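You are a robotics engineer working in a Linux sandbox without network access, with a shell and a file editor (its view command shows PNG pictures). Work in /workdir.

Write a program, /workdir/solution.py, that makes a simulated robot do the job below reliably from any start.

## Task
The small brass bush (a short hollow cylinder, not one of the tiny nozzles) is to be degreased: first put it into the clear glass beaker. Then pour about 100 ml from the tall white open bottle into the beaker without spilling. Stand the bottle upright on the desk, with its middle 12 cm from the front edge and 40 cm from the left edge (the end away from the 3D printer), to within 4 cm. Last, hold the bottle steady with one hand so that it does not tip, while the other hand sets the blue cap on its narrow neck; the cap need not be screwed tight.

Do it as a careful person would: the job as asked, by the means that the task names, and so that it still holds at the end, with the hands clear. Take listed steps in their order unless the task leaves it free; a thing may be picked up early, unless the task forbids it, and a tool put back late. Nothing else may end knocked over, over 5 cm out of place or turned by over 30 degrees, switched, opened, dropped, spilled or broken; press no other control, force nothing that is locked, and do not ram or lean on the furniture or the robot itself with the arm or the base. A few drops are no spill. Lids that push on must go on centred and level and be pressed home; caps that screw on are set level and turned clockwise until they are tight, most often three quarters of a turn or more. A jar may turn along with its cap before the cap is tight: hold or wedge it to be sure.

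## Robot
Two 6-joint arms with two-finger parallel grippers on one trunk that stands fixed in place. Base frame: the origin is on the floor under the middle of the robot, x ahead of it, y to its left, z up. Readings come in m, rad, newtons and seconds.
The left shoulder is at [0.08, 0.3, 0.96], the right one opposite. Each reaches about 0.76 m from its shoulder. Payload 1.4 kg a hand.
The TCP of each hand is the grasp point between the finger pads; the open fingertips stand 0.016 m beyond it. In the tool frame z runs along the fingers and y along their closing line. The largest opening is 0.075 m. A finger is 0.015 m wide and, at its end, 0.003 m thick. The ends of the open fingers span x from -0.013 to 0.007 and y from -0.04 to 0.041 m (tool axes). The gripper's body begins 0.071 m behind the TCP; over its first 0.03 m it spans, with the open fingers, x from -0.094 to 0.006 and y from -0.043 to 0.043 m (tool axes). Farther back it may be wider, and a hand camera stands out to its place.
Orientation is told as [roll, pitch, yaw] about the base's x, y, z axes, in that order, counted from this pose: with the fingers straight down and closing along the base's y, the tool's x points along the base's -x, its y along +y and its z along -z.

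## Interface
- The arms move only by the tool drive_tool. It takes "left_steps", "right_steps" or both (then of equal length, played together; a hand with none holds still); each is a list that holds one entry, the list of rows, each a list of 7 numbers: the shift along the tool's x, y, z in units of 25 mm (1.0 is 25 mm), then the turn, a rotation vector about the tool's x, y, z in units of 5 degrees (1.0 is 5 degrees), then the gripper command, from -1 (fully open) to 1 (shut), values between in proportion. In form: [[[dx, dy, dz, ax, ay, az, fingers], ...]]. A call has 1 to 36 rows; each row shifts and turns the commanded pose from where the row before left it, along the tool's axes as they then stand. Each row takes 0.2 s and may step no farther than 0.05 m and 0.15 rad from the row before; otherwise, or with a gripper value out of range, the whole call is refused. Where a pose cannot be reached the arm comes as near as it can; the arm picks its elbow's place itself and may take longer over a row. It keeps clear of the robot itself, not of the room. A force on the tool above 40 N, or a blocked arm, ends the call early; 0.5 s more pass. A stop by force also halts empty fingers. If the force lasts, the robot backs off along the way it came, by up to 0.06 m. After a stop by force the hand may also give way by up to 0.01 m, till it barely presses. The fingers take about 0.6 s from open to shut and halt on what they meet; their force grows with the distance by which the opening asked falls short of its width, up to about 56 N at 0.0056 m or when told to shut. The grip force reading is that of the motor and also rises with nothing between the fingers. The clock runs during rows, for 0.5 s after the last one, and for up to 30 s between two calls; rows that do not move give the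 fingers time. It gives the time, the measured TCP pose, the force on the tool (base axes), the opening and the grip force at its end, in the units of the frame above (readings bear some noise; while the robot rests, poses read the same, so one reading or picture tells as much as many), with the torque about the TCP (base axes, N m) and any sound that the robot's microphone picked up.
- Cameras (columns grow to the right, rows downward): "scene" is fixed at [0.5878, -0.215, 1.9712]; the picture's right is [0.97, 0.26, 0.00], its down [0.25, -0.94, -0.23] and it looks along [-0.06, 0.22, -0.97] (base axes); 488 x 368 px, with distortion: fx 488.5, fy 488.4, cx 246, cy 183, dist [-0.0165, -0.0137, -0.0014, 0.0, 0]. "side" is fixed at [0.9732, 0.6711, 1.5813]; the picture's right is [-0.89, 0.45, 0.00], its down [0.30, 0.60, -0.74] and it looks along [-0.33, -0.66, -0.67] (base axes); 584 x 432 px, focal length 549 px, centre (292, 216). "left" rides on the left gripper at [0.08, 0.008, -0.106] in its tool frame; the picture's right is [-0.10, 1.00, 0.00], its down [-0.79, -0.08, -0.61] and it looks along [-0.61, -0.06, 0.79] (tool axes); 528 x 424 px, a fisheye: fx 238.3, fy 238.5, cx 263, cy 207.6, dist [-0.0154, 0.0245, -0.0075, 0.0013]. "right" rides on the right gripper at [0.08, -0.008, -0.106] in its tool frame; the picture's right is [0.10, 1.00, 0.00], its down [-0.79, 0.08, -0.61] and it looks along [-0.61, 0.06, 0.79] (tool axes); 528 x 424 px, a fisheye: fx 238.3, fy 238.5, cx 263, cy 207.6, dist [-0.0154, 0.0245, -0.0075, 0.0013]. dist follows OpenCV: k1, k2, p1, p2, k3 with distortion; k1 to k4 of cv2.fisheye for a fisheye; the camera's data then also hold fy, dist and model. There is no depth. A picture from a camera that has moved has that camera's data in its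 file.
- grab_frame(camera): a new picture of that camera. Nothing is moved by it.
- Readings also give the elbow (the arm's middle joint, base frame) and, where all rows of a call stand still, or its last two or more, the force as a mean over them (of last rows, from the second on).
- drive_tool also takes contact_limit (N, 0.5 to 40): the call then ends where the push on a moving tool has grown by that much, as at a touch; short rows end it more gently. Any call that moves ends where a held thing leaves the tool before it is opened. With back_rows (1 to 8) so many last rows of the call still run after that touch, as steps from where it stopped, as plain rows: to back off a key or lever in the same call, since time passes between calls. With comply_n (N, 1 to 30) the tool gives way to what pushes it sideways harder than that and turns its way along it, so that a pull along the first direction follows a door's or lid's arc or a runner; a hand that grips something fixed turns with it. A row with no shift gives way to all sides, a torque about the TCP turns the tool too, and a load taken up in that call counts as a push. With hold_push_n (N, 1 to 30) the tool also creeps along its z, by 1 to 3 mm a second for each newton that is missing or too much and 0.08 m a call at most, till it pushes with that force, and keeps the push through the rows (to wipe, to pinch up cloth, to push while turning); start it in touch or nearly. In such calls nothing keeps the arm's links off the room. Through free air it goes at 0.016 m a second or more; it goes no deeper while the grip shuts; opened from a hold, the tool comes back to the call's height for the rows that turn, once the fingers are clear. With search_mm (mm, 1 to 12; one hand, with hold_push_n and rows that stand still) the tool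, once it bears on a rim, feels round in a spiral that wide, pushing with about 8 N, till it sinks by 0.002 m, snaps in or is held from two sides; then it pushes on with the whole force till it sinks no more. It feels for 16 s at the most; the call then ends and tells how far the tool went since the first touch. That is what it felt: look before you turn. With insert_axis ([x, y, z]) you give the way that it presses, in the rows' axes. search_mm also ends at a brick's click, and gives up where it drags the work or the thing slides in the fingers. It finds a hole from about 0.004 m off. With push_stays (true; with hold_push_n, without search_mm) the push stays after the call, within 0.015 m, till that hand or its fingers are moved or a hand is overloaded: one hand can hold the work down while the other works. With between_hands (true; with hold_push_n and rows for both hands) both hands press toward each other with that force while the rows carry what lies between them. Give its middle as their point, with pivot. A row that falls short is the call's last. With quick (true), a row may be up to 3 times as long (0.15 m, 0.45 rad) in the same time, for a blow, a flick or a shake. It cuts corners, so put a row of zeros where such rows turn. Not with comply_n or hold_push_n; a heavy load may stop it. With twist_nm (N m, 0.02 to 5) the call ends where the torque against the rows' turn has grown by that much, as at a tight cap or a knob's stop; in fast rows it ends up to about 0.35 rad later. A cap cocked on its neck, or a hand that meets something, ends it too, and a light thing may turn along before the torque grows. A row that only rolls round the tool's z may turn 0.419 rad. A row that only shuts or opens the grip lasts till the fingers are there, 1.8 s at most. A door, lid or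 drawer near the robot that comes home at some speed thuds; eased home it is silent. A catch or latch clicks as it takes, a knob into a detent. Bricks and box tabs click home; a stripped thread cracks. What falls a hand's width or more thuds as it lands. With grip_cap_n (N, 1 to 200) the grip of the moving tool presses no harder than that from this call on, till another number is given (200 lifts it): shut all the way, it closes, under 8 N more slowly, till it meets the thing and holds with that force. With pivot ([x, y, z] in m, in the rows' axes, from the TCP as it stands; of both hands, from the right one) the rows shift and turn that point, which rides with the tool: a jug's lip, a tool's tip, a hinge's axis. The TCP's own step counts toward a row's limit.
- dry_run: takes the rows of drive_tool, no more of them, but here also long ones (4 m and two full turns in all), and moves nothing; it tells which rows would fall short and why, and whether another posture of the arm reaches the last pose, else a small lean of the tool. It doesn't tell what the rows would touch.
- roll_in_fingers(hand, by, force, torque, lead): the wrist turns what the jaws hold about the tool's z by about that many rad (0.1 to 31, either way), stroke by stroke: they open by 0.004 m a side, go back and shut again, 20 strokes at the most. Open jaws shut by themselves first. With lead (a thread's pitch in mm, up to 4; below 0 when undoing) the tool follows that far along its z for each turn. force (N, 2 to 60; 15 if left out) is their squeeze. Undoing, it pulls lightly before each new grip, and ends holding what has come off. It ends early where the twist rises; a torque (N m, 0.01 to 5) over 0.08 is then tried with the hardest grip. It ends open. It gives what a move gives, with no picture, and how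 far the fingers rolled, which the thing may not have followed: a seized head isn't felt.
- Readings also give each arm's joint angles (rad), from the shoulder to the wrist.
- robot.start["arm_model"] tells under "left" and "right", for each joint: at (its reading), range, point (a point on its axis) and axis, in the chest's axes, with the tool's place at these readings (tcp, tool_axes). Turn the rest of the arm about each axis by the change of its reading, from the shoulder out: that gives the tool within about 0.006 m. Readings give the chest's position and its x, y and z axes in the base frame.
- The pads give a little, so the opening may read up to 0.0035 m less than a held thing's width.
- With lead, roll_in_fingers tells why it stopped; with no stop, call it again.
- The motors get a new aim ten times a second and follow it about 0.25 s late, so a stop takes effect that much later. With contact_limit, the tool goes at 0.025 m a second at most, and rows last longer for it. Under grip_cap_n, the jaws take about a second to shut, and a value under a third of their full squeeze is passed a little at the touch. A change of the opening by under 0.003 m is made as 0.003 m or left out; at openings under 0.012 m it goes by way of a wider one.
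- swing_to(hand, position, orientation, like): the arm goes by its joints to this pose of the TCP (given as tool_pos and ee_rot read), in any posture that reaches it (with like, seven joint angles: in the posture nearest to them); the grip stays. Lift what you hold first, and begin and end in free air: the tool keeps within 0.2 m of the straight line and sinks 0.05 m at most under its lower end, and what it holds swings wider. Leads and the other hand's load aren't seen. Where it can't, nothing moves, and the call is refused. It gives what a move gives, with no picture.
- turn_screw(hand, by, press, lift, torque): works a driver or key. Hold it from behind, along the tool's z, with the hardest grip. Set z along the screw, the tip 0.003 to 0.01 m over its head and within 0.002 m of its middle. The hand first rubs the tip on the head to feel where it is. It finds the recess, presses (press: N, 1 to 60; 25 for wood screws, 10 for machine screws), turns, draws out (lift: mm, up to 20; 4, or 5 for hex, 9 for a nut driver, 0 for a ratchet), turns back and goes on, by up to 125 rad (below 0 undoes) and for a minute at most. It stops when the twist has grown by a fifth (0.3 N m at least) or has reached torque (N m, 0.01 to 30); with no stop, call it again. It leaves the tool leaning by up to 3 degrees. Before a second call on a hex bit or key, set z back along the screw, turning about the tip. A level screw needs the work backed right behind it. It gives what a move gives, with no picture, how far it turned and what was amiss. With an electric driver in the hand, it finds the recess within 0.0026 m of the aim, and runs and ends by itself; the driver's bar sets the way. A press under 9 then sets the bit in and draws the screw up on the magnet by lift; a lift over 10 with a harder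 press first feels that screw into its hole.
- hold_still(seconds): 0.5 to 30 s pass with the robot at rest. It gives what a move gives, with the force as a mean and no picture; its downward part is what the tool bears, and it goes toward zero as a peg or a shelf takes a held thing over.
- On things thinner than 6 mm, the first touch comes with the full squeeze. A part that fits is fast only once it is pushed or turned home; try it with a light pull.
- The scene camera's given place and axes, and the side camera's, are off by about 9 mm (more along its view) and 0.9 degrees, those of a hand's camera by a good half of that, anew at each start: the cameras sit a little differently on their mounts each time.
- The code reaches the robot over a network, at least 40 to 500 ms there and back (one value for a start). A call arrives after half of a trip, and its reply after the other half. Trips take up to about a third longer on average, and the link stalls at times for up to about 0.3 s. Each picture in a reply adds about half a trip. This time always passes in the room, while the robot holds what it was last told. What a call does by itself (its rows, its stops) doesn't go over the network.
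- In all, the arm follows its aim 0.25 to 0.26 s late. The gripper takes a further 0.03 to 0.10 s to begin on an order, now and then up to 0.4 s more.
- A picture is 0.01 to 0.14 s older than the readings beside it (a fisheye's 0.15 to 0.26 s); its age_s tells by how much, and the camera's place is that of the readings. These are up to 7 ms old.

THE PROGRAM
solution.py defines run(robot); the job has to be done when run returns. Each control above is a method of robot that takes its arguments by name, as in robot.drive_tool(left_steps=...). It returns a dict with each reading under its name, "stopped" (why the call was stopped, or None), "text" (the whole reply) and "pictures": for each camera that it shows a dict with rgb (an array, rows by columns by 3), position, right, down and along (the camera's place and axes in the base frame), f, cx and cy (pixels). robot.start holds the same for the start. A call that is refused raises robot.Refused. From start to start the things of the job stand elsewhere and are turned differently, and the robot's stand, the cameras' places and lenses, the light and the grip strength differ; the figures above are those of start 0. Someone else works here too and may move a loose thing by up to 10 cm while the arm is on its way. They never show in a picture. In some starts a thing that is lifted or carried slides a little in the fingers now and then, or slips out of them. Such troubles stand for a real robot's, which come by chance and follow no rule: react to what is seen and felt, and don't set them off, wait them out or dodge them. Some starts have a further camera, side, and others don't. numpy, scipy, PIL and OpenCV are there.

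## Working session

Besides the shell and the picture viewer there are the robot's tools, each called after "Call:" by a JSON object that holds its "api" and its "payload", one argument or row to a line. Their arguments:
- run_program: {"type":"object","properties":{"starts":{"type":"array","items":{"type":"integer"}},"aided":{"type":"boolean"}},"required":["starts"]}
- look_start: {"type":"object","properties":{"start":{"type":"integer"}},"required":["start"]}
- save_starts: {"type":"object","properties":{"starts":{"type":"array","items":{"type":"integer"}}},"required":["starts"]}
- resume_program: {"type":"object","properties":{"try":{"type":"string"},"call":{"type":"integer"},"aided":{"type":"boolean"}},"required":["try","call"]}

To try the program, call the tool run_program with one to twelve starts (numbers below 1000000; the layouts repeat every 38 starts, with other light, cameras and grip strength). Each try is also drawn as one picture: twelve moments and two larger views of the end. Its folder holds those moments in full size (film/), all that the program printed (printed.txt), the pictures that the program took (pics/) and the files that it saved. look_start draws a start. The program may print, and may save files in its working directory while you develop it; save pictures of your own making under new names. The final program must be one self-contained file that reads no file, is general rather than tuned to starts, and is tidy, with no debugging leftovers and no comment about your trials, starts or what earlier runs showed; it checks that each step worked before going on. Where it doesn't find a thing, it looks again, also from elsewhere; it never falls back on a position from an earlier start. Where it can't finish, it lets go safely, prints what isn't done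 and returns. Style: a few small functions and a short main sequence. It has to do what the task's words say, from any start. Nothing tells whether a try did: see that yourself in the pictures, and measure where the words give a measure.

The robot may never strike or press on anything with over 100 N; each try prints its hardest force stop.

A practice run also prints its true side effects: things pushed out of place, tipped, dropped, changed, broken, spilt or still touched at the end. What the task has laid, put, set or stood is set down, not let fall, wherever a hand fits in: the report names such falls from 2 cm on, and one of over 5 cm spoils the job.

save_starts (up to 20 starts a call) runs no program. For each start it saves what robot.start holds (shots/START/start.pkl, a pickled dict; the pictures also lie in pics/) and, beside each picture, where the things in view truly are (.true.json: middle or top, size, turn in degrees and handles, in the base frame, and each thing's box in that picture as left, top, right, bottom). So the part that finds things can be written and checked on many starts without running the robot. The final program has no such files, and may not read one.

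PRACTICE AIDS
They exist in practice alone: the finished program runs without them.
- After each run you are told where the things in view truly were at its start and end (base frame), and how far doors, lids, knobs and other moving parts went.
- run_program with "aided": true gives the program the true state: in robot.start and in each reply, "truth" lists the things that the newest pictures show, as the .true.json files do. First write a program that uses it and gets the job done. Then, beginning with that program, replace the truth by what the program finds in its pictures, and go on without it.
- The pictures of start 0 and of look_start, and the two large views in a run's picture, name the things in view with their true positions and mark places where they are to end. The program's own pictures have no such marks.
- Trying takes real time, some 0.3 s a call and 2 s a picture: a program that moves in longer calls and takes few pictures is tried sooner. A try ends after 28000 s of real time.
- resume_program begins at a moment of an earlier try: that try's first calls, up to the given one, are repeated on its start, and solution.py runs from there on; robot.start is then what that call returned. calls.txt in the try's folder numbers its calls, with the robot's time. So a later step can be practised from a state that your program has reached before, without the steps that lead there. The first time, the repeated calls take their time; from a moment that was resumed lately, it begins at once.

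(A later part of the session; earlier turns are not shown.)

Call:
{"api": "run_program", "payload": {
  "starts": [961020,176321,987473,333418,404935,364584,248229,57813,441426,288099,963930,287762]
}}

```text
start 961020: the program ran to its end; ended at 431 s after 291 calls; force stops 0; side effects: none; picture: runs/037_start961020/film.png
truly, at the start (base frame, m): brass bush middle [0.754, 0.148, 0.758], turned 34.0 degrees; lab beaker middle [0.525, 0.121, 0.797], turned 68.0 degrees; alcohol bottle middle [0.6, -0.148, 0.827], turned -15.0 degrees; black desk top top [0.75, -0.08, 0.75], turned -90.0 degrees; alcohol bottle cap middle [0.566, -0.02, 0.758], turned -90.0 degrees; sticky note middle [0.512, -0.284, 0.754], its own corners [[0.471, -0.25, 0.753], [0.477, -0.325, 0.753], [0.552, -0.319, 0.754], [0.546, -0.244, 0.754]], 100% lying open; sticky note pad middle [0.511, -0.285, 0.751], turned -85.0 degrees; rubber grommet middle [0.58, 0.423, 0.753], turned 0.0 degrees; pennant key tag middle [0.608, 0.208, 0.753], turned -137.0 degrees; spray cap middle [0.506, -0.528, 0.764], turned -90.0 degrees; spray button middle [0.678, -0.39, 0.858], slid to -0.0 (shut 0.0, open 0.004); spray bottle middle [0.678, -0.39, 0.798], turned -142.0 degrees; pencil middle [0.677, -0.324, 0.754], turned -108.0 degrees; printed test tower middle [0.736, -0.338, 0.871], turned -82.0 degrees; pennant key tag middle [0.7, 0.187, 0.753], turned -142.0 degrees; nozzle packet middle [0.718, -0.152, 0.757], turned -140.0 degrees
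truly, at the end (base frame, m): brass bush middle [0.541, 0.134, 0.762], turned 113.0 degrees; lab beaker middle [0.525, 0.122, 0.797], turned 68.0 degrees; alcohol bottle middle [0.571, -0.102, 0.827], turned -5.0 degrees; black desk top top [0.75, -0.08, 0.75], turned -90.0 degrees; alcohol bottle cap middle [0.571, -0.102, 0.903], turned -126.0 degrees; sticky note middle [0.512, -0.284, 0.754], its own corners [[0.471, -0.25, 0.753], [0.477, -0.325, 0.753], [0.552, -0.319, 0.754], [0.546, -0.244, 0.754]], 100% lying open; sticky note pad middle [0.511, -0.285, 0.751], turned -85.0 degrees; spray cap middle [0.506, -0.528, 0.764], turned -90.0 degrees; rubber grommet middle [0.58, 0.423, 0.753], turned 0.0 degrees
truly, parts that move: spray button slides from 0 (shut) to 4 (open) mm: -0 at the start, -0 to -0 on the way, -0 at the end; head end stop slides from 0 (shut) to 2 (open) mm: -0 at the start, -0 to -0 on the way, -0 at the end; print head slides from 0 (shut) to 170 (open) mm: 0 at the start, 0 to 0 on the way, 0 at the end; gantry end stop slides from 0 (shut) to 2 (open) mm: -0 at the start, -0 to -0 on the way, -0 at the end; right box flap turns from 0 (shut) to 255 (open) degrees: 246 at the start, 246 to 246 on the way, 246 at the end; printer power switch turns from -12 (shut) to 12 (open) degrees: -12 at the start, -12 to -12 on the way, -12 at the end; printer gantry slides from 0 (shut) to 200 (open) mm: -0 at the start, -0 to -0 on the way, -0 at the end
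Poured about 104 ml.
The job is done.

start 176321: the program ran to its end; ended at 414 s after 283 calls; force stops 0; side effects: none; picture: runs/037_start176321/film.png
truly, at the start (base frame, m): brass bush middle [0.672, 0.146, 0.758], turned -171.0 degrees; lab beaker middle [0.547, 0.036, 0.797], turned -59.0 degrees; alcohol bottle middle [0.375, -0.129, 0.827], turned 174.0 degrees; black desk top top [0.65, -0.08, 0.75], turned -90.0 degrees; alcohol bottle cap middle [0.42, 0.041, 0.758], turned -90.0 degrees; sticky note middle [0.412, -0.284, 0.754], its own corners [[0.371, -0.25, 0.753], [0.377, -0.325, 0.753], [0.452, -0.319, 0.754], [0.446, -0.244, 0.754]], 100% lying open; sticky note pad middle [0.411, -0.285, 0.751], turned -85.0 degrees; pennant key tag middle [0.508, 0.208, 0.753], turned -137.0 degrees; rubber grommet middle [0.48, 0.423, 0.753], turned 0.0 degrees; spray button middle [0.578, -0.39, 0.858], slid to -0.0 (shut 0.0, open 0.004); spray bottle middle [0.578, -0.39, 0.798], turned -142.0 degrees; pencil middle [0.577, -0.324, 0.754], turned -108.0 degrees; printed test tower middle [0.636, -0.338, 0.871], turned -82.0 degrees; spray cap middle [0.406, -0.528, 0.764], turned -90.0 degrees; pennant key tag middle [0.6, 0.187, 0.753], turned -142.0 degrees; nozzle packet middle [0.618, -0.152, 0.757], turned -140.0 degrees
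truly, at the end (base frame, m): brass bush middle [0.538, 0.043, 0.762], turned -52.0 degrees; lab beaker middle [0.547, 0.036, 0.797], turned -59.0 degrees; alcohol bottle middle [0.472, -0.094, 0.827], turned 154.0 degrees; black desk top top [0.65, -0.08, 0.75], turned -90.0 degrees; alcohol bottle cap middle [0.472, -0.094, 0.903], turned -144.0 degrees; sticky note middle [0.412, -0.284, 0.754], its own corners [[0.371, -0.25, 0.753], [0.377, -0.325, 0.753], [0.452, -0.319, 0.754], [0.446, -0.244, 0.754]], 100% lying open; sticky note pad middle [0.411, -0.285, 0.751], turned -85.0 degrees; spray cap middle [0.406, -0.528, 0.764], turned -90.0 degrees; rubber grommet middle [0.48, 0.423, 0.753], turned 0.0 degrees; spray button middle [0.578, -0.39, 0.858], slid to -0.0 (shut 0.0, open 0.004); pennant key tag middle [0.508, 0.208, 0.753], turned -137.0 degrees; print head lead middle [0.616, -0.509, 1.046]; spray bottle middle [0.578, -0.39, 0.798], turned -142.0 degrees; printed test tower middle [0.636, -0.338, 0.871], turned -82.0 degrees; pencil middle [0.577, -0.324, 0.754], turned -108.0 degrees; print head middle [0.588, -0.578, 0.925], slid to 0.0 (shut 0.0, open 0.17)
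truly, parts that move: spray button slides from 0 (shut) to 4 (open) mm: -0 at the start, -0 to -0 on the way, -0 at the end; head end stop slides from 0 (shut) to 2 (open) mm: -0 at the start, -0 to -0 on the way, -0 at the end; gantry end stop slides from 0 (shut) to 2 (open) mm: -0 at the start, -0 to -0 on the way, -0 at the end; print head slides from 0 (shut) to 170 (open) mm: 0 at the start, 0 to 0 on the way, 0 at the end; taped box flap turns from 0 (shut) to 255 (open) degrees: 238 at the start, 238 to 238 on the way, 238 at the end; right box flap turns from 0 (shut) to 255 (open) degrees: 246 at the start, 246 to 246 on the way, 246 at the end; printer power switch turns from -12 (shut) to 12 (open) degrees: -12 at the start, -12 to -12 on the way, -12 at the end; printer gantry slides from 0 (shut) to 200 (open) mm: -0 at the start, -0 to -0 on the way, -0 at the end
Poured about 104 ml.
The job is done.

start 987473: the program ran to its end; ended at 498 s after 276 calls; force stops 0; side effects: none; picture: runs/037_start987473/film.png
truly, at the start (base frame, m): brass bush middle [0.657, -0.061, 0.758], turned -52.0 degrees; lab beaker middle [0.594, 0.023, 0.797], turned 162.0 degrees; alcohol bottle middle [0.548, -0.1, 0.827], turned 50.0 degrees; black desk top top [0.7, -0.08, 0.75], turned -90.0 degrees; alcohol bottle cap middle [0.47, -0.054, 0.758], turned -90.0 degrees; sticky note middle [0.462, -0.284, 0.754], its own corners [[0.421, -0.25, 0.753], [0.427, -0.325, 0.753], [0.502, -0.319, 0.754], [0.496, -0.244, 0.754]], 100% lying open; sticky note pad middle [0.461, -0.285, 0.751], turned -85.0 degrees; rubber grommet middle [0.53, 0.423, 0.753], turned 0.0 degrees; pennant key tag middle [0.558, 0.208, 0.753], turned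 -137.0 degrees; spray button middle [0.628, -0.39, 0.858], slid to -0.0 (shut 0.0, open 0.004); spray cap middle [0.456, -0.528, 0.764], turned -90.0 degrees; spray bottle middle [0.628, -0.39, 0.798], turned -142.0 degrees; pencil middle [0.627, -0.324, 0.754], turned -108.0 degrees; printed test tower middle [0.686, -0.338, 0.871], turned -82.0 degrees; pennant key tag middle [0.65, 0.187, 0.753], turned -142.0 degrees; nozzle packet middle [0.668, -0.152, 0.757], turned -140.0 degrees
truly, at the end (base frame, m): brass bush middle [0.591, 0.024, 0.762], turned -71.0 degrees; lab beaker middle [0.594, 0.023, 0.797], turned 162.0 degrees; alcohol bottle middle [0.521, -0.093, 0.827], turned 50.0 degrees; black desk top top [0.7, -0.08, 0.75], turned -90.0 degrees; alcohol bottle cap middle [0.521, -0.093, 0.903], turned -125.0 degrees; sticky note middle [0.462, -0.284, 0.754], its own corners [[0.421, -0.25, 0.753], [0.427, -0.325, 0.753], [0.502, -0.319, 0.754], [0.496, -0.244, 0.754]], 100% lying open; sticky note pad middle [0.461, -0.285, 0.751], turned -85.0 degrees; spray cap middle [0.456, -0.528, 0.764], turned -90.0 degrees; rubber grommet middle [0.53, 0.423, 0.753], turned 0.0 degrees; spray button middle [0.628, -0.39, 0.858], slid to -0.0 (shut 0.0, open 0.004); pennant key tag middle [0.558, 0.208, 0.753], turned -137.0 degrees; spray bottle middle [0.628, -0.39, 0.798], turned -142.0 degrees; print head lead middle [0.666, -0.509, 1.046]
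truly, parts that move: spray button slides from 0 (shut) to 4 (open) mm: -0 at the start, -0 to -0 on the way, -0 at the end; head end stop slides from 0 (shut) to 2 (open) mm: -0 at the start, -0 to -0 on the way, -0 at the end; gantry end stop slides from 0 (shut) to 2 (open) mm: -0 at the start, -0 to -0 on the way, -0 at the end; print head slides from 0 (shut) to 170 (open) mm: 0 at the start, 0 to 0 on the way, 0 at the end; right box flap turns from 0 (shut) to 255 (open) degrees: 246 at the start, 246 to 246 on the way, 246 at the end; printer power switch turns from -12 (shut) to 12 (open) degrees: -12 at the start, -12 to -12 on the way, -12 at the end
Poured about 106 ml.
The job is done.

start 333418: the program ran to its end; ended at 586 s after 337 calls; force stops 0; side effects: none; picture: runs/037_start333418/film.png
truly, at the start (base frame, m): brass bush middle [0.72, 0.113, 0.758], turned 16.0 degrees; lab beaker middle [0.676, 0.018, 0.797], turned 51.0 degrees; alcohol bottle middle [0.495, -0.13, 0.827], turned -90.0 degrees; black desk top top [0.75, -0.08, 0.75], turned -90.0 degrees; alcohol bottle cap middle [0.564, -0.02, 0.758], turned -90.0 degrees; sticky note middle [0.512, -0.284, 0.754], its own corners [[0.471, -0.25, 0.753], [0.477, -0.325, 0.753], [0.552, -0.319, 0.754], [0.546, -0.244, 0.754]], 100% lying open; sticky note pad middle [0.511, -0.285, 0.751], turned -85.0 degrees; rubber grommet middle [0.58, 0.423, 0.753], turned 0.0 degrees; pennant key tag middle [0.608, 0.208, 0.753], turned -137.0 degrees; spray cap middle [0.506, -0.528, 0.764], turned -90.0 degrees; spray button middle [0.678, -0.39, 0.858], slid to -0.0 (shut 0.0, open 0.004); spray bottle middle [0.678, -0.39, 0.798], turned -142.0 degrees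; pencil middle [0.677, -0.324, 0.754], turned -108.0 degrees; printed test tower middle [0.736, -0.338, 0.871], turned -82.0 degrees; pennant key tag middle [0.7, 0.187, 0.753], turned -142.0 degrees; nozzle packet middle [0.718, -0.152, 0.757], turned -140.0 degrees
truly, at the end (base frame, m): brass bush middle [0.677, 0.015, 0.762], turned 8.0 degrees; lab beaker middle [0.676, 0.018, 0.797], turned 51.0 degrees; alcohol bottle middle [0.571, -0.101, 0.827], turned -173.0 degrees; black desk top top [0.75, -0.08, 0.75], turned -90.0 degrees; alcohol bottle cap middle [0.571, -0.101, 0.903], turned -127.0 degrees; sticky note middle [0.512, -0.284, 0.754], its own corners [[0.471, -0.25, 0.753], [0.477, -0.325, 0.753], [0.552, -0.319, 0.754], [0.546, -0.244, 0.754]], 100% lying open; sticky note pad middle [0.511, -0.285, 0.751], turned -85.0 degrees; spray cap middle [0.506, -0.528, 0.764], turned -90.0 degrees; rubber grommet middle [0.58, 0.423, 0.753], turned 0.0 degrees; spray button middle [0.678, -0.39, 0.858], slid to -0.0 (shut 0.0, open 0.004)
truly, parts that move: spray button slides from 0 (shut) to 4 (open) mm: -0 at the start, -0 to -0 on the way, -0 at the end; head end stop slides from 0 (shut) to 2 (open) mm: -0 at the start, -0 to -0 on the way, -0 at the end; print head slides from 0 (shut) to 170 (open) mm: 0 at the start, 0 to 0 on the way, 0 at the end; gantry end stop slides from 0 (shut) to 2 (open) mm: -0 at the start, -0 to -0 on the way, -0 at the end; right box flap turns from 0 (shut) to 255 (open) degrees: 246 at the start, 246 to 246 on the way, 246 at the end; printer gantry slides from 0 (shut) to 200 (open) mm: -0 at the start, -0 to -0 on the way, -0 at the end; printer power switch turns from -12 (shut) to 12 (open) degrees: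 -12 at the start, -12 to -12 on the way, -12 at the end
Setback: the bottle does not stay in the fingers.
Poured about 102 ml.
The job is done.

start 404935: the program ran to its end; ended at 656 s after 498 calls; force stops 0; side effects: none; picture: runs/037_start404935/film.png
truly, at the start (base frame, m): brass bush middle [0.662, 0.034, 0.758], turned -127.0 degrees; lab beaker middle [0.475, -0.042, 0.797], turned 63.0 degrees; alcohol bottle middle [0.334, -0.117, 0.827], turned -98.0 degrees; black desk top top [0.55, -0.13, 0.75], turned -90.0 degrees; alcohol bottle cap middle [0.32, -0.035, 0.758], turned -90.0 degrees; rubber grommet middle [0.38, 0.373, 0.753], turned 0.0 degrees; sticky note middle [0.312, -0.334, 0.754], its own corners [[0.271, -0.3, 0.753], [0.277, -0.375, 0.753], [0.352, -0.369, 0.754], [0.346, -0.294, 0.754]], 100% lying open; spray button middle [0.478, -0.44, 0.858], slid to -0.0 (shut 0.0, open 0.004); sticky note pad middle [0.311, -0.335, 0.751], turned -85.0 degrees; printed test tower middle [0.536, -0.388, 0.871], turned -82.0 degrees; pencil middle [0.477, -0.374, 0.754], turned -108.0 degrees; spray bottle middle [0.478, -0.44, 0.798], turned -142.0 degrees; pennant key tag middle [0.408, 0.158, 0.753], turned -137.0 degrees; nozzle packet middle [0.518, -0.202, 0.757], turned -140.0 degrees; pennant key tag middle [0.5, 0.137, 0.753], turned -142.0 degrees; right box flap middle [0.598, 0.423, 0.862], turned to 246.0 degrees (shut 0.0, open 255.0)
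truly, at the end (base frame, m): brass bush middle [0.496, -0.041, 0.762], turned 149.0 degrees; lab beaker middle [0.475, -0.041, 0.797], turned 64.0 degrees; alcohol bottle middle [0.377, -0.146, 0.827], turned -109.0 degrees; black desk top top [0.55, -0.13, 0.75], turned -90.0 degrees; alcohol bottle cap middle [0.377, -0.146, 0.903], turned -131.0 degrees; sticky note middle [0.312, -0.334, 0.754], its own corners [[0.271, -0.3, 0.753], [0.277, -0.375, 0.753], [0.352, -0.369, 0.754], [0.346, -0.294, 0.754]], 100% lying open; sticky note pad middle [0.311, -0.335, 0.751], turned -85.0 degrees; spray button middle [0.478, -0.44, 0.858], slid to -0.0 (shut 0.0, open 0.004); rubber grommet middle [0.38, 0.373, 0.753], turned 0.0 degrees; printed test tower middle [0.536, -0.388, 0.871], turned -82.0 degrees; taped box flap middle [0.423, 0.587, 0.878], turned to 238.0 degrees (shut 0.0, open 255.0); spray bottle middle [0.478, -0.44, 0.798], turned -142.0 degrees; print head lead middle [0.516, -0.559, 1.046]; pencil middle [0.477, -0.374, 0.754], turned -108.0 degrees; pennant key tag middle [0.408, 0.158, 0.753], turned -137.0 degrees; spray cap middle [0.306, -0.578, 0.764], turned -90.0 degrees
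truly, parts that move: spray button slides from 0 (shut) to 4 (open) mm: -0 at the start, -0 to -0 on the way, -0 at the end; right box flap turns from 0 (shut) to 255 (open) degrees: 246 at the start, 246 to 246 on the way, 246 at the end; gantry end stop slides from 0 (shut) to 2 (open) mm: -0 at the start, -0 to -0 on the way, -0 at the end; taped box flap turns from 0 (shut) to 255 (open) degrees: 238 at the start, 238 to 238 on the way, 238 at the end; print head slides from 0 (shut) to 170 (open) mm: 0 at the start, 0 to 0 on the way, 0 at the end
Poured about 104 ml.
Setback: the cap does not sink over the neck.
The job is done.

start 364584: the program ran to its end; ended at 520 s after 326 calls; force stops 0; side effects: none; picture: runs/037_start364584/film.png
truly, at the start (base frame, m): brass bush middle [0.7, 0.169, 0.758], turned 106.0 degrees; lab beaker middle [0.646, 0.036, 0.797], turned 45.0 degrees; alcohol bottle middle [0.505, -0.141, 0.827], turned 77.0 degrees; black desk top top [0.7, -0.03, 0.75], turned -90.0 degrees; alcohol bottle cap middle [0.536, 0.03, 0.758], turned -90.0 degrees; sticky note middle [0.462, -0.234, 0.754], its own corners [[0.421, -0.2, 0.753], [0.427, -0.275, 0.753], [0.502, -0.269, 0.754], [0.496, -0.194, 0.754]], 100% lying open; sticky note pad middle [0.461, -0.235, 0.751], turned -85.0 degrees; pennant key tag middle [0.558, 0.258, 0.753], turned -137.0 degrees; spray cap middle [0.456, -0.478, 0.764], turned -90.0 degrees; spray button middle [0.628, -0.34, 0.858], slid to -0.0 (shut 0.0, open 0.004); spray bottle middle [0.628, -0.34, 0.798], turned -142.0 degrees; rubber grommet middle [0.53, 0.473, 0.753], turned 0.0 degrees; pencil middle [0.627, -0.274, 0.754], turned -108.0 degrees; printed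 test tower middle [0.686, -0.288, 0.871], turned -82.0 degrees; pennant key tag middle [0.65, 0.237, 0.753], turned -142.0 degrees; head end stop middle [0.655, -0.481, 0.942], slid to -0.0 (shut 0.0, open 0.002)
truly, at the end (base frame, m): brass bush middle [0.637, 0.045, 0.762], turned 100.0 degrees; lab beaker middle [0.646, 0.036, 0.797], turned 45.0 degrees; alcohol bottle middle [0.525, -0.048, 0.827], turned 127.0 degrees; black desk top top [0.7, -0.03, 0.75], turned -90.0 degrees; alcohol bottle cap middle [0.525, -0.048, 0.903], turned -145.0 degrees; sticky note middle [0.462, -0.234, 0.754], its own corners [[0.421, -0.2, 0.753], [0.427, -0.275, 0.753], [0.502, -0.269, 0.754], [0.496, -0.194, 0.754]], 100% lying open; sticky note pad middle [0.461, -0.235, 0.751], turned -85.0 degrees; spray cap middle [0.456, -0.478, 0.764], turned -90.0 degrees; spray button middle [0.628, -0.34, 0.858], slid to -0.0 (shut 0.0, open 0.004); rubber grommet middle [0.53, 0.473, 0.753], turned 0.0 degrees; pennant key tag middle [0.558, 0.258, 0.753], turned -137.0 degrees; print head lead middle [0.666, -0.459, 1.046]; spray bottle middle [0.628, -0.34, 0.798], turned -142.0 degrees; print head middle [0.638, -0.528, 0.925], slid to 0.0 (shut 0.0, open 0.17); printed test tower middle [0.686, -0.288, 0.871], turned -82.0 degrees
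truly, parts that move: spray button slides from 0 (shut) to 4 (open) mm: -0 at the start, -0 to -0 on the way, -0 at the end; head end stop slides from 0 (shut) to 2 (open) mm: -0 at the start, -0 to -0 on the way, -0 at the end; print head slides from 0 (shut) to 170 (open) mm: 0 at the start, 0 to 0 on the way, 0 at the end; gantry end stop slides from 0 (shut) to 2 (open) mm: -0 at the start, -0 to -0 on the way, -0 at the end; right box flap turns from 0 (shut) to 255 (open) degrees: 246 at the start, 246 to 246 on the way, 246 at the end; printer power switch turns from -12 (shut) to 12 (open) degrees: -12 at the start, -12 to -12 on the way, -12 at the end
Setback: the brass bush is not reached.
Setback: the brass bush is not where it was.
Poured about 97 ml.
The job is done.

start 248229: the program ran to its end; ended at 421 s after 288 calls; force stops 0; side effects: none; picture: runs/037_start248229/film.png
truly, at the start (base frame, m): brass bush middle [0.739, 0.052, 0.758], turned 27.0 degrees; lab beaker middle [0.389, 0.17, 0.797], turned 52.0 degrees; alcohol bottle middle [0.293, -0.072, 0.827], turned 22.0 degrees; black desk top top [0.55, -0.03, 0.75], turned -90.0 degrees; alcohol bottle cap middle [0.429, 0.03, 0.758], turned -90.0 degrees; spray button middle [0.478, -0.34, 0.858], slid to -0.0 (shut 0.0, open 0.004); spray bottle middle [0.478, -0.34, 0.798], turned -142.0 degrees; pennant key tag middle [0.408, 0.258, 0.753], turned -137.0 degrees; printed test tower middle [0.536, -0.288, 0.871], turned -82.0 degrees; pencil middle [0.477, -0.274, 0.754], turned -108.0 degrees; sticky note middle [0.312, -0.234, 0.754], its own corners [[0.271, -0.2, 0.753], [0.277, -0.275, 0.753], [0.352, -0.269, 0.754], [0.346, -0.194, 0.754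]], 100% lying open; sticky note pad middle [0.311, -0.235, 0.751], turned -85.0 degrees; pennant key tag middle [0.5, 0.237, 0.753], turned -142.0 degrees; rubber grommet middle [0.38, 0.473, 0.753], turned 0.0 degrees; head end stop middle [0.505, -0.481, 0.942], slid to -0.0 (shut 0.0, open 0.002); spray cap middle [0.306, -0.478, 0.764], turned -90.0 degrees
truly, at the end (base frame, m): brass bush middle [0.389, 0.166, 0.762], turned -89.0 degrees; lab beaker middle [0.389, 0.17, 0.797], turned 52.0 degrees; alcohol bottle middle [0.373, -0.046, 0.827], turned 8.0 degrees; black desk top top [0.55, -0.03, 0.75], turned -90.0 degrees; alcohol bottle cap middle [0.373, -0.046, 0.903], turned -166.0 degrees; spray button middle [0.478, -0.34, 0.858], slid to -0.0 (shut 0.0, open 0.004); print head lead middle [0.516, -0.459, 1.046]; sticky note middle [0.312, -0.234, 0.754], its own corners [[0.271, -0.2, 0.753], [0.277, -0.275, 0.753], [0.352, -0.269, 0.754], [0.346, -0.194, 0.754]], 100% lying open; sticky note pad middle [0.311, -0.235, 0.751], turned -85.0 degrees; spray cap middle [0.306, -0.478, 0.764], turned -90.0 degrees; print head middle [0.488, -0.528, 0.925], slid to 0.0 (shut 0.0, open 0.17); pennant key tag middle [0.408, 0.258, 0.753], turned -137.0 degrees; printed test tower middle [0.536, -0.288, 0.871], turned -82.0 degrees; spray bottle middle [0.478, -0.34, 0.798], turned -142.0 degrees; rubber grommet middle [0.38, 0.473, 0.753], turned 0.0 degrees; pencil middle [0.477, -0.274, 0.754], turned -108.0 degrees
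truly, parts that move: spray button slides from 0 (shut) to 4 (open) mm: -0 at the start, -0 to -0 on the way, -0 at the end; head end stop slides from 0 (shut) to 2 (open) mm: -0 at the start, -0 to -0 on the way, -0 at the end; print head slides from 0 (shut) to 170 (open) mm: 0 at the start, 0 to 0 on the way, 0 at the end; gantry end stop slides from 0 (shut) to 2 (open) mm: -0 at the start, -0 to -0 on the way, -0 at the end; right box flap turns from 0 (shut) to 255 (open) degrees: 246 at the start, 246 to 246 on the way, 246 at the end; taped box flap turns from 0 (shut) to 255 (open) degrees: 238 at the start, 238 to 238 on the way, 238 at the end; printer gantry slides from 0 (shut) to 200 (open) mm: -0 at the start, -0 to -0 on the way, -0 at the end; printer power switch turns from -12 (shut) to 12 (open) degrees: -12 at the start, -12 to -12 on the way, -12 at the end
Poured about 97 ml.
The job is done.

start 57813: the program ran to its end; ended at 456 s after 266 calls; force stops 0; side effects: none; picture: runs/037_start57813/film.png
truly, at the start (base frame, m): brass bush middle [0.757, 0.225, 0.758], turned -169.0 degrees; lab beaker middle [0.56, 0.126, 0.797], turned 123.0 degrees; alcohol bottle middle [0.529, -0.05, 0.827], turned -142.0 degrees; black desk top top [0.7, -0.03, 0.75], turned -90.0 degrees; alcohol bottle cap middle [0.512, 0.03, 0.758], turned -90.0 degrees; sticky note middle [0.462, -0.234, 0.754], its own corners [[0.421, -0.2, 0.753], [0.427, -0.275, 0.753], [0.502, -0.269, 0.754], [0.496, -0.194, 0.754]], 100% lying open; sticky note pad middle [0.461, -0.235, 0.751], turned -85.0 degrees; pennant key tag middle [0.558, 0.258, 0.753], turned -137.0 degrees; spray cap middle [0.456, -0.478, 0.764], turned -90.0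 degrees; spray button middle [0.628, -0.34, 0.858], slid to -0.0 (shut 0.0, open 0.004); spray bottle middle [0.628, -0.34, 0.798], turned -142.0 degrees; rubber grommet middle [0.53, 0.473, 0.753], turned 0.0 degrees; pencil middle [0.627, -0.274, 0.754], turned -108.0 degrees; printed test tower middle [0.686, -0.288, 0.871], turned -82.0 degrees; pennant key tag middle [0.65, 0.237, 0.753], turned -142.0 degrees; head end stop middle [0.655, -0.481, 0.942], slid to -0.0 (shut 0.0, open 0.002)
truly, at the end (base frame, m): brass bush middle [0.569, 0.124, 0.762], turned -35.0 degrees; lab beaker middle [0.559, 0.126, 0.797], turned 123.0 degrees; alcohol bottle middle [0.521, -0.049, 0.827], turned -131.0 degrees; black desk top top [0.7, -0.03, 0.75], turned -90.0 degrees; alcohol bottle cap middle [0.521, -0.049, 0.903], turned 179.0 degrees; sticky note middle [0.462, -0.234, 0.754], its own corners [[0.421, -0.2, 0.753], [0.427, -0.275, 0.753], [0.502, -0.269, 0.754], [0.496, -0.194, 0.754]], 100% lying open; sticky note pad middle [0.461, -0.235, 0.751], turned -85.0 degrees; spray cap middle [0.456, -0.478, 0.764], turned -90.0 degrees; spray button middle [0.628, -0.34, 0.858], slid to -0.0 (shut 0.0, open 0.004); pennant key tag middle [0.558, 0.258, 0.753], turned -137.0 degrees; rubber grommet middle [0.53, 0.473, 0.753], turned 0.0 degrees; print head lead middle [0.666, -0.459, 1.046]; spray bottle middle [0.628, -0.34, 0.798], turned -142.0 degrees; print head middle [0.638, -0.528, 0.925], slid to 0.0 (shut 0.0, open 0.17)
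truly, parts that move: spray button slides from 0 (shut) to 4 (open) mm: -0 at the start, -0 to -0 on the way, -0 at the end; head end stop slides from 0 (shut) to 2 (open) mm: -0 at the start, -0 to -0 on the way, -0 at the end; print head slides from 0 (shut) to 170 (open) mm: 0 at the start, 0 to 0 on the way, 0 at the end; gantry end stop slides from 0 (shut) to 2 (open) mm: -0 at the start, -0 to -0 on the way, -0 at the end; right box flap turns from 0 (shut) to 255 (open) degrees: 246 at the start, 246 to 246 on the way, 246 at the end; printer power switch turns from -12 (shut) to 12 (open) degrees: -12 at the start, -12 to -12 on the way, -12 at the end
Poured about 100 ml.
The job is done.

start 441426: the program ran to its end; ended at 415 s after 274 calls; force stops 0; side effects: none; picture: runs/037_start441426/film.png
truly, at the start (base frame, m): brass bush middle [0.684, 0.096, 0.758], turned 149.0 degrees; lab beaker middle [0.607, 0.042, 0.797], turned -126.0 degrees; alcohol bottle middle [0.389, -0.134, 0.827], turned -31.0 degrees; black desk top top [0.65, -0.13, 0.75], turned -90.0 degrees; alcohol bottle cap middle [0.523, -0.07, 0.758], turned -90.0 degrees; sticky note middle [0.412, -0.334, 0.754], its own corners [[0.371, -0.3, 0.753], [0.377, -0.375, 0.753], [0.452, -0.369, 0.754], [0.446, -0.294, 0.754]], 100% lying open; sticky note pad middle [0.411, -0.335, 0.751], turned -85.0 degrees; rubber grommet middle [0.48, 0.373, 0.753], turned 0.0 degrees; pennant key tag middle [0.508, 0.158, 0.753], turned -137.0 degrees; spray button middle [0.578, -0.44, 0.858], slid to -0.0 (shut 0.0, open 0.004); pencil middle [0.577, -0.374, 0.754], turned -108.0 degrees; spray bottle middle [0.578, -0.44, 0.798], turned -142.0 degrees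; printed test tower middle [0.636, -0.388, 0.871], turned -82.0 degrees; nozzle packet middle [0.618, -0.202, 0.757], turned -140.0 degrees; pennant key tag middle [0.6, 0.137, 0.753], turned -142.0 degrees; spray cap middle [0.406, -0.578, 0.764], turned -90.0 degrees
truly, at the end (base frame, m): brass bush middle [0.605, 0.036, 0.762], turned -47.0 degrees; lab beaker middle [0.607, 0.043, 0.797], turned -126.0 degrees; alcohol bottle middle [0.471, -0.149, 0.827], turned -50.0 degrees; black desk top top [0.65, -0.13, 0.75], turned -90.0 degrees; alcohol bottle cap middle [0.471, -0.149, 0.903], turned -137.0 degrees; sticky note middle [0.412, -0.334, 0.754], its own corners [[0.371, -0.3, 0.753], [0.377, -0.375, 0.753], [0.452, -0.369, 0.754], [0.446, -0.294, 0.754]], 100% lying open; sticky note pad middle [0.411, -0.335, 0.751], turned -85.0 degrees; rubber grommet middle [0.48, 0.373, 0.753], turned 0.0 degrees; spray button middle [0.578, -0.44, 0.858], slid to -0.0 (shut 0.0, open 0.004); spray cap middle [0.406, -0.578, 0.764], turned -90.0 degrees; taped box flap middle [0.523, 0.587, 0.878], turned to 238.0 degrees (shut 0.0, open 255.0); pennant key tag middle [0.508, 0.158, 0.753], turned -137.0 degrees; spray bottle middle [0.578, -0.44, 0.798], turned -142.0 degrees; printed test tower middle [0.636, -0.388, 0.871], turned -82.0 degrees; print head lead middle [0.616, -0.559, 1.046]; pencil middle [0.577, -0.374, 0.754], turned -108.0 degrees
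truly, parts that move: spray button slides from 0 (shut) to 4 (open) mm: -0 at the start, -0 to -0 on the way, -0 at the end; gantry end stop slides from 0 (shut) to 2 (open) mm: -0 at the start, -0 to -0 on the way, -0 at the end; head end stop slides from 0 (shut) to 2 (open) mm: -0 at the start, -0 to -0 on the way, -0 at the end; taped box flap turns from 0 (shut) to 255 (open) degrees: 238 at the start, 238 to 238 on the way, 238 at the end; right box flap turns from 0 (shut) to 255 (open) degrees: 246 at the start, 246 to 246 on the way, 246 at the end; print head slides from 0 (shut) to 170 (open) mm: 0 at the start, 0 to 0 on the way, 0 at the end; printer power switch turns from -12 (shut) to 12 (open) degrees: -12 at the start, -12 to -12 on the way, -12 at the end
Poured about 94 ml.
The job is done.

start 288099: the program ran to its end; ended at 423 s after 306 calls; force stops 0; side effects: none; picture: runs/037_start288099/film.png
truly, at the start (base frame, m): brass bush middle [0.683, -0.082, 0.758], turned 59.0 degrees; lab beaker middle [0.562, 0.045, 0.797], turned -161.0 degrees; alcohol bottle middle [0.508, -0.217, 0.827], turned 36.0 degrees; black desk top top [0.65, -0.13, 0.75], turned -90.0 degrees; alcohol bottle cap middle [0.42, -0.119, 0.758], turned -90.0 degrees; sticky note middle [0.412, -0.334, 0.754], its own corners [[0.371, -0.3, 0.753], [0.377, -0.375, 0.753], [0.452, -0.369, 0.754], [0.446, -0.294, 0.754]], 100% lying open; sticky note pad middle [0.411, -0.335, 0.751], turned -85.0 degrees; rubber grommet middle [0.48, 0.373, 0.753], turned 0.0 degrees; pennant key tag middle [0.508, 0.158, 0.753], turned -137.0 degrees; spray button middle [0.578, -0.44, 0.858], slid to -0.0 (shut 0.0, open 0.004); pencil middle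 [0.577, -0.374, 0.754], turned -108.0 degrees; spray bottle middle [0.578, -0.44, 0.798], turned -142.0 degrees; printed test tower middle [0.636, -0.388, 0.871], turned -82.0 degrees; nozzle packet middle [0.618, -0.202, 0.757], turned -140.0 degrees; pennant key tag middle [0.6, 0.137, 0.753], turned -142.0 degrees; spray cap middle [0.406, -0.578, 0.764], turned -90.0 degrees
truly, at the end (base frame, m): brass bush middle [0.566, 0.052, 0.762], turned 75.0 degrees; lab beaker middle [0.562, 0.045, 0.797], turned -161.0 degrees; alcohol bottle middle [0.477, -0.149, 0.827], turned 102.0 degrees; black desk top top [0.65, -0.13, 0.75], turned -90.0 degrees; alcohol bottle cap middle [0.477, -0.149, 0.903], turned -135.0 degrees; sticky note middle [0.412, -0.334, 0.754], its own corners [[0.371, -0.3, 0.753], [0.377, -0.375, 0.753], [0.452, -0.369, 0.754], [0.446, -0.294, 0.754]], 100% lying open; sticky note pad middle [0.411, -0.335, 0.751], turned -85.0 degrees; rubber grommet middle [0.48, 0.373, 0.753], turned 0.0 degrees; spray button middle [0.578, -0.44, 0.858], slid to -0.0 (shut 0.0, open 0.004); spray cap middle [0.406, -0.578, 0.764], turned -90.0 degrees; taped box flap middle [0.523, 0.587, 0.878], turned to 238.0 degrees (shut 0.0, open 255.0); pennant key tag middle [0.508, 0.158, 0.753], turned -137.0 degrees; spray bottle middle [0.578, -0.44, 0.798], turned -142.0 degrees; printed test tower middle [0.636, -0.388, 0.871], turned -82.0 degrees; print head lead middle [0.616, -0.559, 1.046]; pencil middle [0.577, -0.374, 0.754], turned -108.0 degrees
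truly, parts that move: spray button slides from 0 (shut) to 4 (open) mm: -0 at the start, -0 to -0 on the way, -0 at the end; gantry end stop slides from 0 (shut) to 2 (open) mm: -0 at the start, -0 to -0 on the way, -0 at the end; head end stop slides from 0 (shut) to 2 (open) mm: -0 at the start, -0 to -0 on the way, -0 at the end; taped box flap turns from 0 (shut) to 255 (open) degrees: 238 at the start, 238 to 238 on the way, 238 at the end; right box flap turns from 0 (shut) to 255 (open) degrees: 246 at the start, 246 to 246 on the way, 246 at the end; print head slides from 0 (shut) to 170 (open) mm: 0 at the start, 0 to 0 on the way, 0 at the end; printer power switch turns from -12 (shut) to 12 (open) degrees: -12 at the start, -12 to -12 on the way, -12 at the end
Poured about 105 ml.
The job is done.

start 963930: the program ran to its end; ended at 547 s after 307 calls; force stops 0; side effects: none; picture: runs/037_start963930/film.png
truly, at the start (base frame, m): brass bush middle [0.567, 0.135, 0.758], turned -81.0 degrees; lab beaker middle [0.455, 0.074, 0.797], turned -148.0 degrees; alcohol bottle middle [0.405, -0.181, 0.827], turned -101.0 degrees; black desk top top [0.65, -0.08, 0.75], turned -90.0 degrees; alcohol bottle cap middle [0.42, -0.077, 0.758], turned -90.0 degrees; sticky note middle [0.412, -0.284, 0.754], its own corners [[0.371, -0.25, 0.753], [0.377, -0.325, 0.753], [0.452, -0.319, 0.754], [0.446, -0.244, 0.754]], 100% lying open; sticky note pad middle [0.411, -0.285, 0.751], turned -85.0 degrees; pennant key tag middle [0.508, 0.208, 0.753], turned -137.0 degrees; rubber grommet middle [0.48, 0.423, 0.753], turned 0.0 degrees; spray button middle [0.578, -0.39, 0.858], slid to -0.0 (shut 0.0, open 0.004); spray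 bottle middle [0.578, -0.39, 0.798], turned -142.0 degrees; pencil middle [0.577, -0.324, 0.754], turned -108.0 degrees; printed test tower middle [0.636, -0.338, 0.871], turned -82.0 degrees; spray cap middle [0.406, -0.528, 0.764], turned -90.0 degrees; pennant key tag middle [0.6, 0.187, 0.753], turned -142.0 degrees; nozzle packet middle [0.618, -0.152, 0.757], turned -140.0 degrees
truly, at the end (base frame, m): brass bush middle [0.455, 0.072, 0.762], turned -78.0 degrees; lab beaker middle [0.454, 0.073, 0.797], turned -148.0 degrees; alcohol bottle middle [0.475, -0.096, 0.827], turned -128.0 degrees; black desk top top [0.65, -0.08, 0.75], turned -90.0 degrees; alcohol bottle cap middle [0.475, -0.096, 0.903], turned -142.0 degrees; sticky note middle [0.412, -0.284, 0.754], its own corners [[0.371, -0.25, 0.753], [0.377, -0.325, 0.753], [0.452, -0.319, 0.754], [0.446, -0.244, 0.754]], 100% lying open; spray cap middle [0.406, -0.528, 0.764], turned -90.0 degrees; spray button middle [0.578, -0.39, 0.858], slid to -0.0 (shut 0.0, open 0.004); rubber grommet middle [0.48, 0.423, 0.753], turned 0.0 degrees; pennant key tag middle [0.508, 0.208, 0.753], turned -137.0 degrees; print head lead middle [0.616, -0.509, 1.046]; spray bottle middle [0.578, -0.39, 0.798], turned -142.0 degrees; printed test tower middle [0.636, -0.338, 0.871], turned -82.0 degrees; pencil middle [0.577, -0.324, 0.754], turned -108.0 degrees; print head middle [0.588, -0.578, 0.925], slid to 0.0 (shut 0.0, open 0.17); taped box flap middle [0.523, 0.637, 0.878], turned to 238.0 degrees (shut 0.0, open 255.0)
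truly, parts that move: spray button slides from 0 (shut) to 4 (open) mm: -0 at the start, -0 to -0 on the way, -0 at the end; head end stop slides from 0 (shut) to 2 (open) mm: -0 at the start, -0 to -0 on the way, -0 at the end; gantry end stop slides from 0 (shut) to 2 (open) mm: -0 at the start, -0 to -0 on the way, -0 at the end; print head slides from 0 (shut) to 170 (open) mm: 0 at the start, 0 to 0 on the way, 0 at the end; taped box flap turns from 0 (shut) to 255 (open) degrees: 238 at the start, 238 to 238 on the way, 238 at the end; right box flap turns from 0 (shut) to 255 (open) degrees: 246 at the start, 246 to 246 on the way, 246 at the end; printer power switch turns from -12 (shut) to 12 (open) degrees: -12 at the start, -12 to -12 on the way, -12 at the end
Setback: the brass bush is not reached.
Setback: the brass bush is not where it was.
Poured about 103 ml.
The job is done.

start 287762: the program ran to its end; ended at 117 s after 59 calls; force stops 0; side effects: none; picture: runs/037_start287762/film.png
truly, at the start (base frame, m): brass bush middle [0.719, 0.12, 0.758], turned 138.0 degrees; lab beaker middle [0.327, 0.133, 0.797], turned -51.0 degrees; alcohol bottle middle [0.341, -0.122, 0.827], turned 134.0 degrees; black desk top top [0.55, -0.03, 0.75], turned -90.0 degrees; alcohol bottle cap middle [0.371, 0.03, 0.758], turned -90.0 degrees; spray button middle [0.478, -0.34, 0.858], slid to -0.0 (shut 0.0, open 0.004); spray bottle middle [0.478, -0.34, 0.798], turned -142.0 degrees; pennant key tag middle [0.408, 0.258, 0.753], turned -137.0 degrees; printed test tower middle [0.536, -0.288, 0.871], turned -82.0 degrees; pencil middle [0.477, -0.274, 0.754], turned -108.0 degrees; sticky note middle [0.312, -0.234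, 0.754], its own corners [[0.271, -0.2, 0.753], [0.277, -0.275, 0.753], [0.352, -0.269, 0.754], [0.346, -0.194, 0.754]], 100% lying open; sticky note pad middle [0.311, -0.235, 0.751], turned -85.0 degrees; pennant key tag middle [0.5, 0.237, 0.753], turned -142.0 degrees; head end stop middle [0.505, -0.481, 0.942], slid to -0.0 (shut 0.0, open 0.002); rubber grommet middle [0.38, 0.473, 0.753], turned 0.0 degrees; spray cap middle [0.306, -0.478, 0.764], turned -90.0 degrees
truly, at the end (base frame, m): brass bush middle [0.774, 0.101, 0.758], turned 142.0 degrees; lab beaker middle [0.327, 0.133, 0.797], turned -51.0 degrees; alcohol bottle middle [0.341, -0.122, 0.827], turned 134.0 degrees; black desk top top [0.55, -0.03, 0.75], turned -90.0 degrees; alcohol bottle cap middle [0.371, 0.03, 0.758], turned -90.0 degrees; spray button middle [0.478, -0.34, 0.858], slid to -0.0 (shut 0.0, open 0.004); print head lead middle [0.516, -0.459, 1.046]; sticky note middle [0.312, -0.234, 0.754], its own corners [[0.271, -0.2, 0.753], [0.277, -0.275, 0.753], [0.352, -0.269, 0.754], [0.346, -0.194, 0.754]], 100% lying open; sticky note pad middle [0.311, -0.235, 0.751], turned -85.0 degrees; spray cap middle [0.306, -0.478, 0.764], turned -90.0 degrees; print head middle [0.488, -0.528, 0.925], slid to 0.0 (shut 0.0, open 0.17); printed test tower middle [0.536, -0.288, 0.871], turned -82.0 degrees; spray bottle middle [0.478, -0.34, 0.798], turned -142.0 degrees; pennant key tag middle [0.408, 0.258, 0.753], turned -137.0 degrees; rubber grommet middle [0.38, 0.473, 0.753], turned 0.0 degrees; pencil middle [0.477, -0.274, 0.754], turned -108.0 degrees
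truly, parts that move: spray button slides from 0 (shut) to 4 (open) mm: -0 at the start, -0 to -0 on the way, -0 at the end; head end stop slides from 0 (shut) to 2 (open) mm: -0 at the start, -0 to -0 on the way, -0 at the end; print head slides from 0 (shut) to 170 (open) mm: 0 at the start, 0 to 0 on the way, 0 at the end; gantry end stop slides from 0 (shut) to 2 (open) mm: -0 at the start, -0 to -0 on the way, -0 at the end; printer gantry slides from 0 (shut) to 200 (open) mm: -0 at the start, -0 to -0 on the way, -0 at the end
Setback: the brass bush is not reached.
Setback: the brass bush is not where it was.
Stopped: the bush is out of reach. Not done: put the bush into the beaker; pour 100 ml into the beaker; stand the bottle at its place; set the cap on the bottle.
```

```bash
cd /workdir; sed -n 60,123p dev/src/10_geom.py; cat dev/40_steps_drag.txt | grep -n "def drag" -A32 | head -70; ls -la dev/solution_drag.py dev/40_steps_drag.txt; grep -l "drag" runs/0*/solution.py | sed 's/_start.*//' | uniq -c
```

```text
def carry(pose, points):
    return points @ pose[..., :3, :3].swapaxes(-1, -2) + place(pose)[..., None, :]


def unit(vectors):
    return vectors / (norm(vectors, axis=-1, keepdims=True) + 1e-12)


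def pointing(yaw, tilt):
    """The hand's bearing with a level closing line and the fingers tilted forward from straight down."""
    return turn(Z, yaw) @ turn(Y, np.pi - np.asarray(tilt))


def line(start, end, step=0.02):
    """Poses along the straight way from start (left out) to end."""
    way, twist = place(end) - place(start), rotation_vector(inv(start) @ end)
    count = int(max(norm(way), 0.25 * norm(twist)) / step) + 1
    share = np.arange(1, count + 1) / count
    return shift(share[:, None] * way) @ start @ turn(twist, share)


def grid(*axes):
    """All combinations of the given values, as one flat array for each axis."""
    return [a.ravel() for a in np.meshgrid(*axes, indexing='ij')]


# ---------------------------------------------------------------- kinematics

LINKS = np.array([0.264, 0.2522, 0.0739])
ELBOW_KINK = 0.2402
LEAST_BEND = 0.3            # a straighter elbow does not come to rest
WRIST_TO_TCP = np.array([0.044, 0.0, 0.1666])
JOINT_LOW = np.array([-1.9, -1.5, ELBOW_KINK + LEAST_BEND, -1.5, -1.5, -2.0])
JOINT_HIGH = np.array([1.9, 2.0, 3.0, 1.5, 1.5, 2.0])


def skeleton(base, joints):
    """Shoulder, elbow, forearm's end and wrist, and the tool's pose."""
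    azimuth, pitches = joints[..., 0], np.cumsum(joints[..., 1:4], -1)
    slopes = pitches - [0, ELBOW_KINK, 0]
    outward = np.stack([np.cos(azimuth), np.sin(azimuth), 0 * azimuth], -1)[..., None, :]
    links = (LINKS * np.sin(slopes))[..., None] * outward + (LINKS * np.cos(slopes))[..., None] * Z
    bones = base + np.cumsum(np.concatenate([0.02 * outward, links], -2), -2)
    tool = (shift(bones[..., 3, :]) @ turn(Z, azimuth) @ turn(Y, pitches[..., 2])
            @ turn(X, joints[..., 4]) @ turn(Z, joints[..., 5]) @ shift(WRIST_TO_TCP))
    return bones, tool


def solve_joints(base, tool, least_bend=0.0):
    """Joint angles for a tool pose, or for the nearest one where it is too far."""
    wrist = place(tool @ shift(-WRIST_TO_TCP)) - base
    azimuth = np.arctan2(wrist[..., 1], wrist[..., 0])
    m = turn(Z, -azimuth) @ tool
    pitch = np.arctan2(m[..., 0, 2], m[..., 2, 2]) % (2 * np.pi)
    out = np.hypot(wrist[..., 0], wrist[..., 1]) - 0.02 - LINKS[2] * np.sin(pitch)
    up = wrist[..., 2] - LINKS[2] * np.cos(pitch)
    a, b = LINKS[:2]
    bend = np.arccos(np.clip((out ** 2 + up ** 2 - a * a - b * b) / (2 * a * b), -1, np.cos(least_bend)))
    shoulder = np.arctan2(out, up) - np.arctan2(b * np.sin(bend), a + b * np.cos(bend))
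    elbow = bend + ELBOW_KINK
    return np.stack([azimuth, shoulder, elbow, pitch - shoulder - elbow,
                     -np.arcsin(np.clip(m[..., 1, 2], -1, 1)), np.arctan2(m[..., 1, 0], m[..., 1, 1])], -1)

-rw-r--r-- 1 agent agent  9140 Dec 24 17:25 dev/40_steps_drag.txt
-rw-r--r-- 1 agent agent 85605 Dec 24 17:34 dev/solution_drag.py
      6 runs/024
      4 runs/025
```

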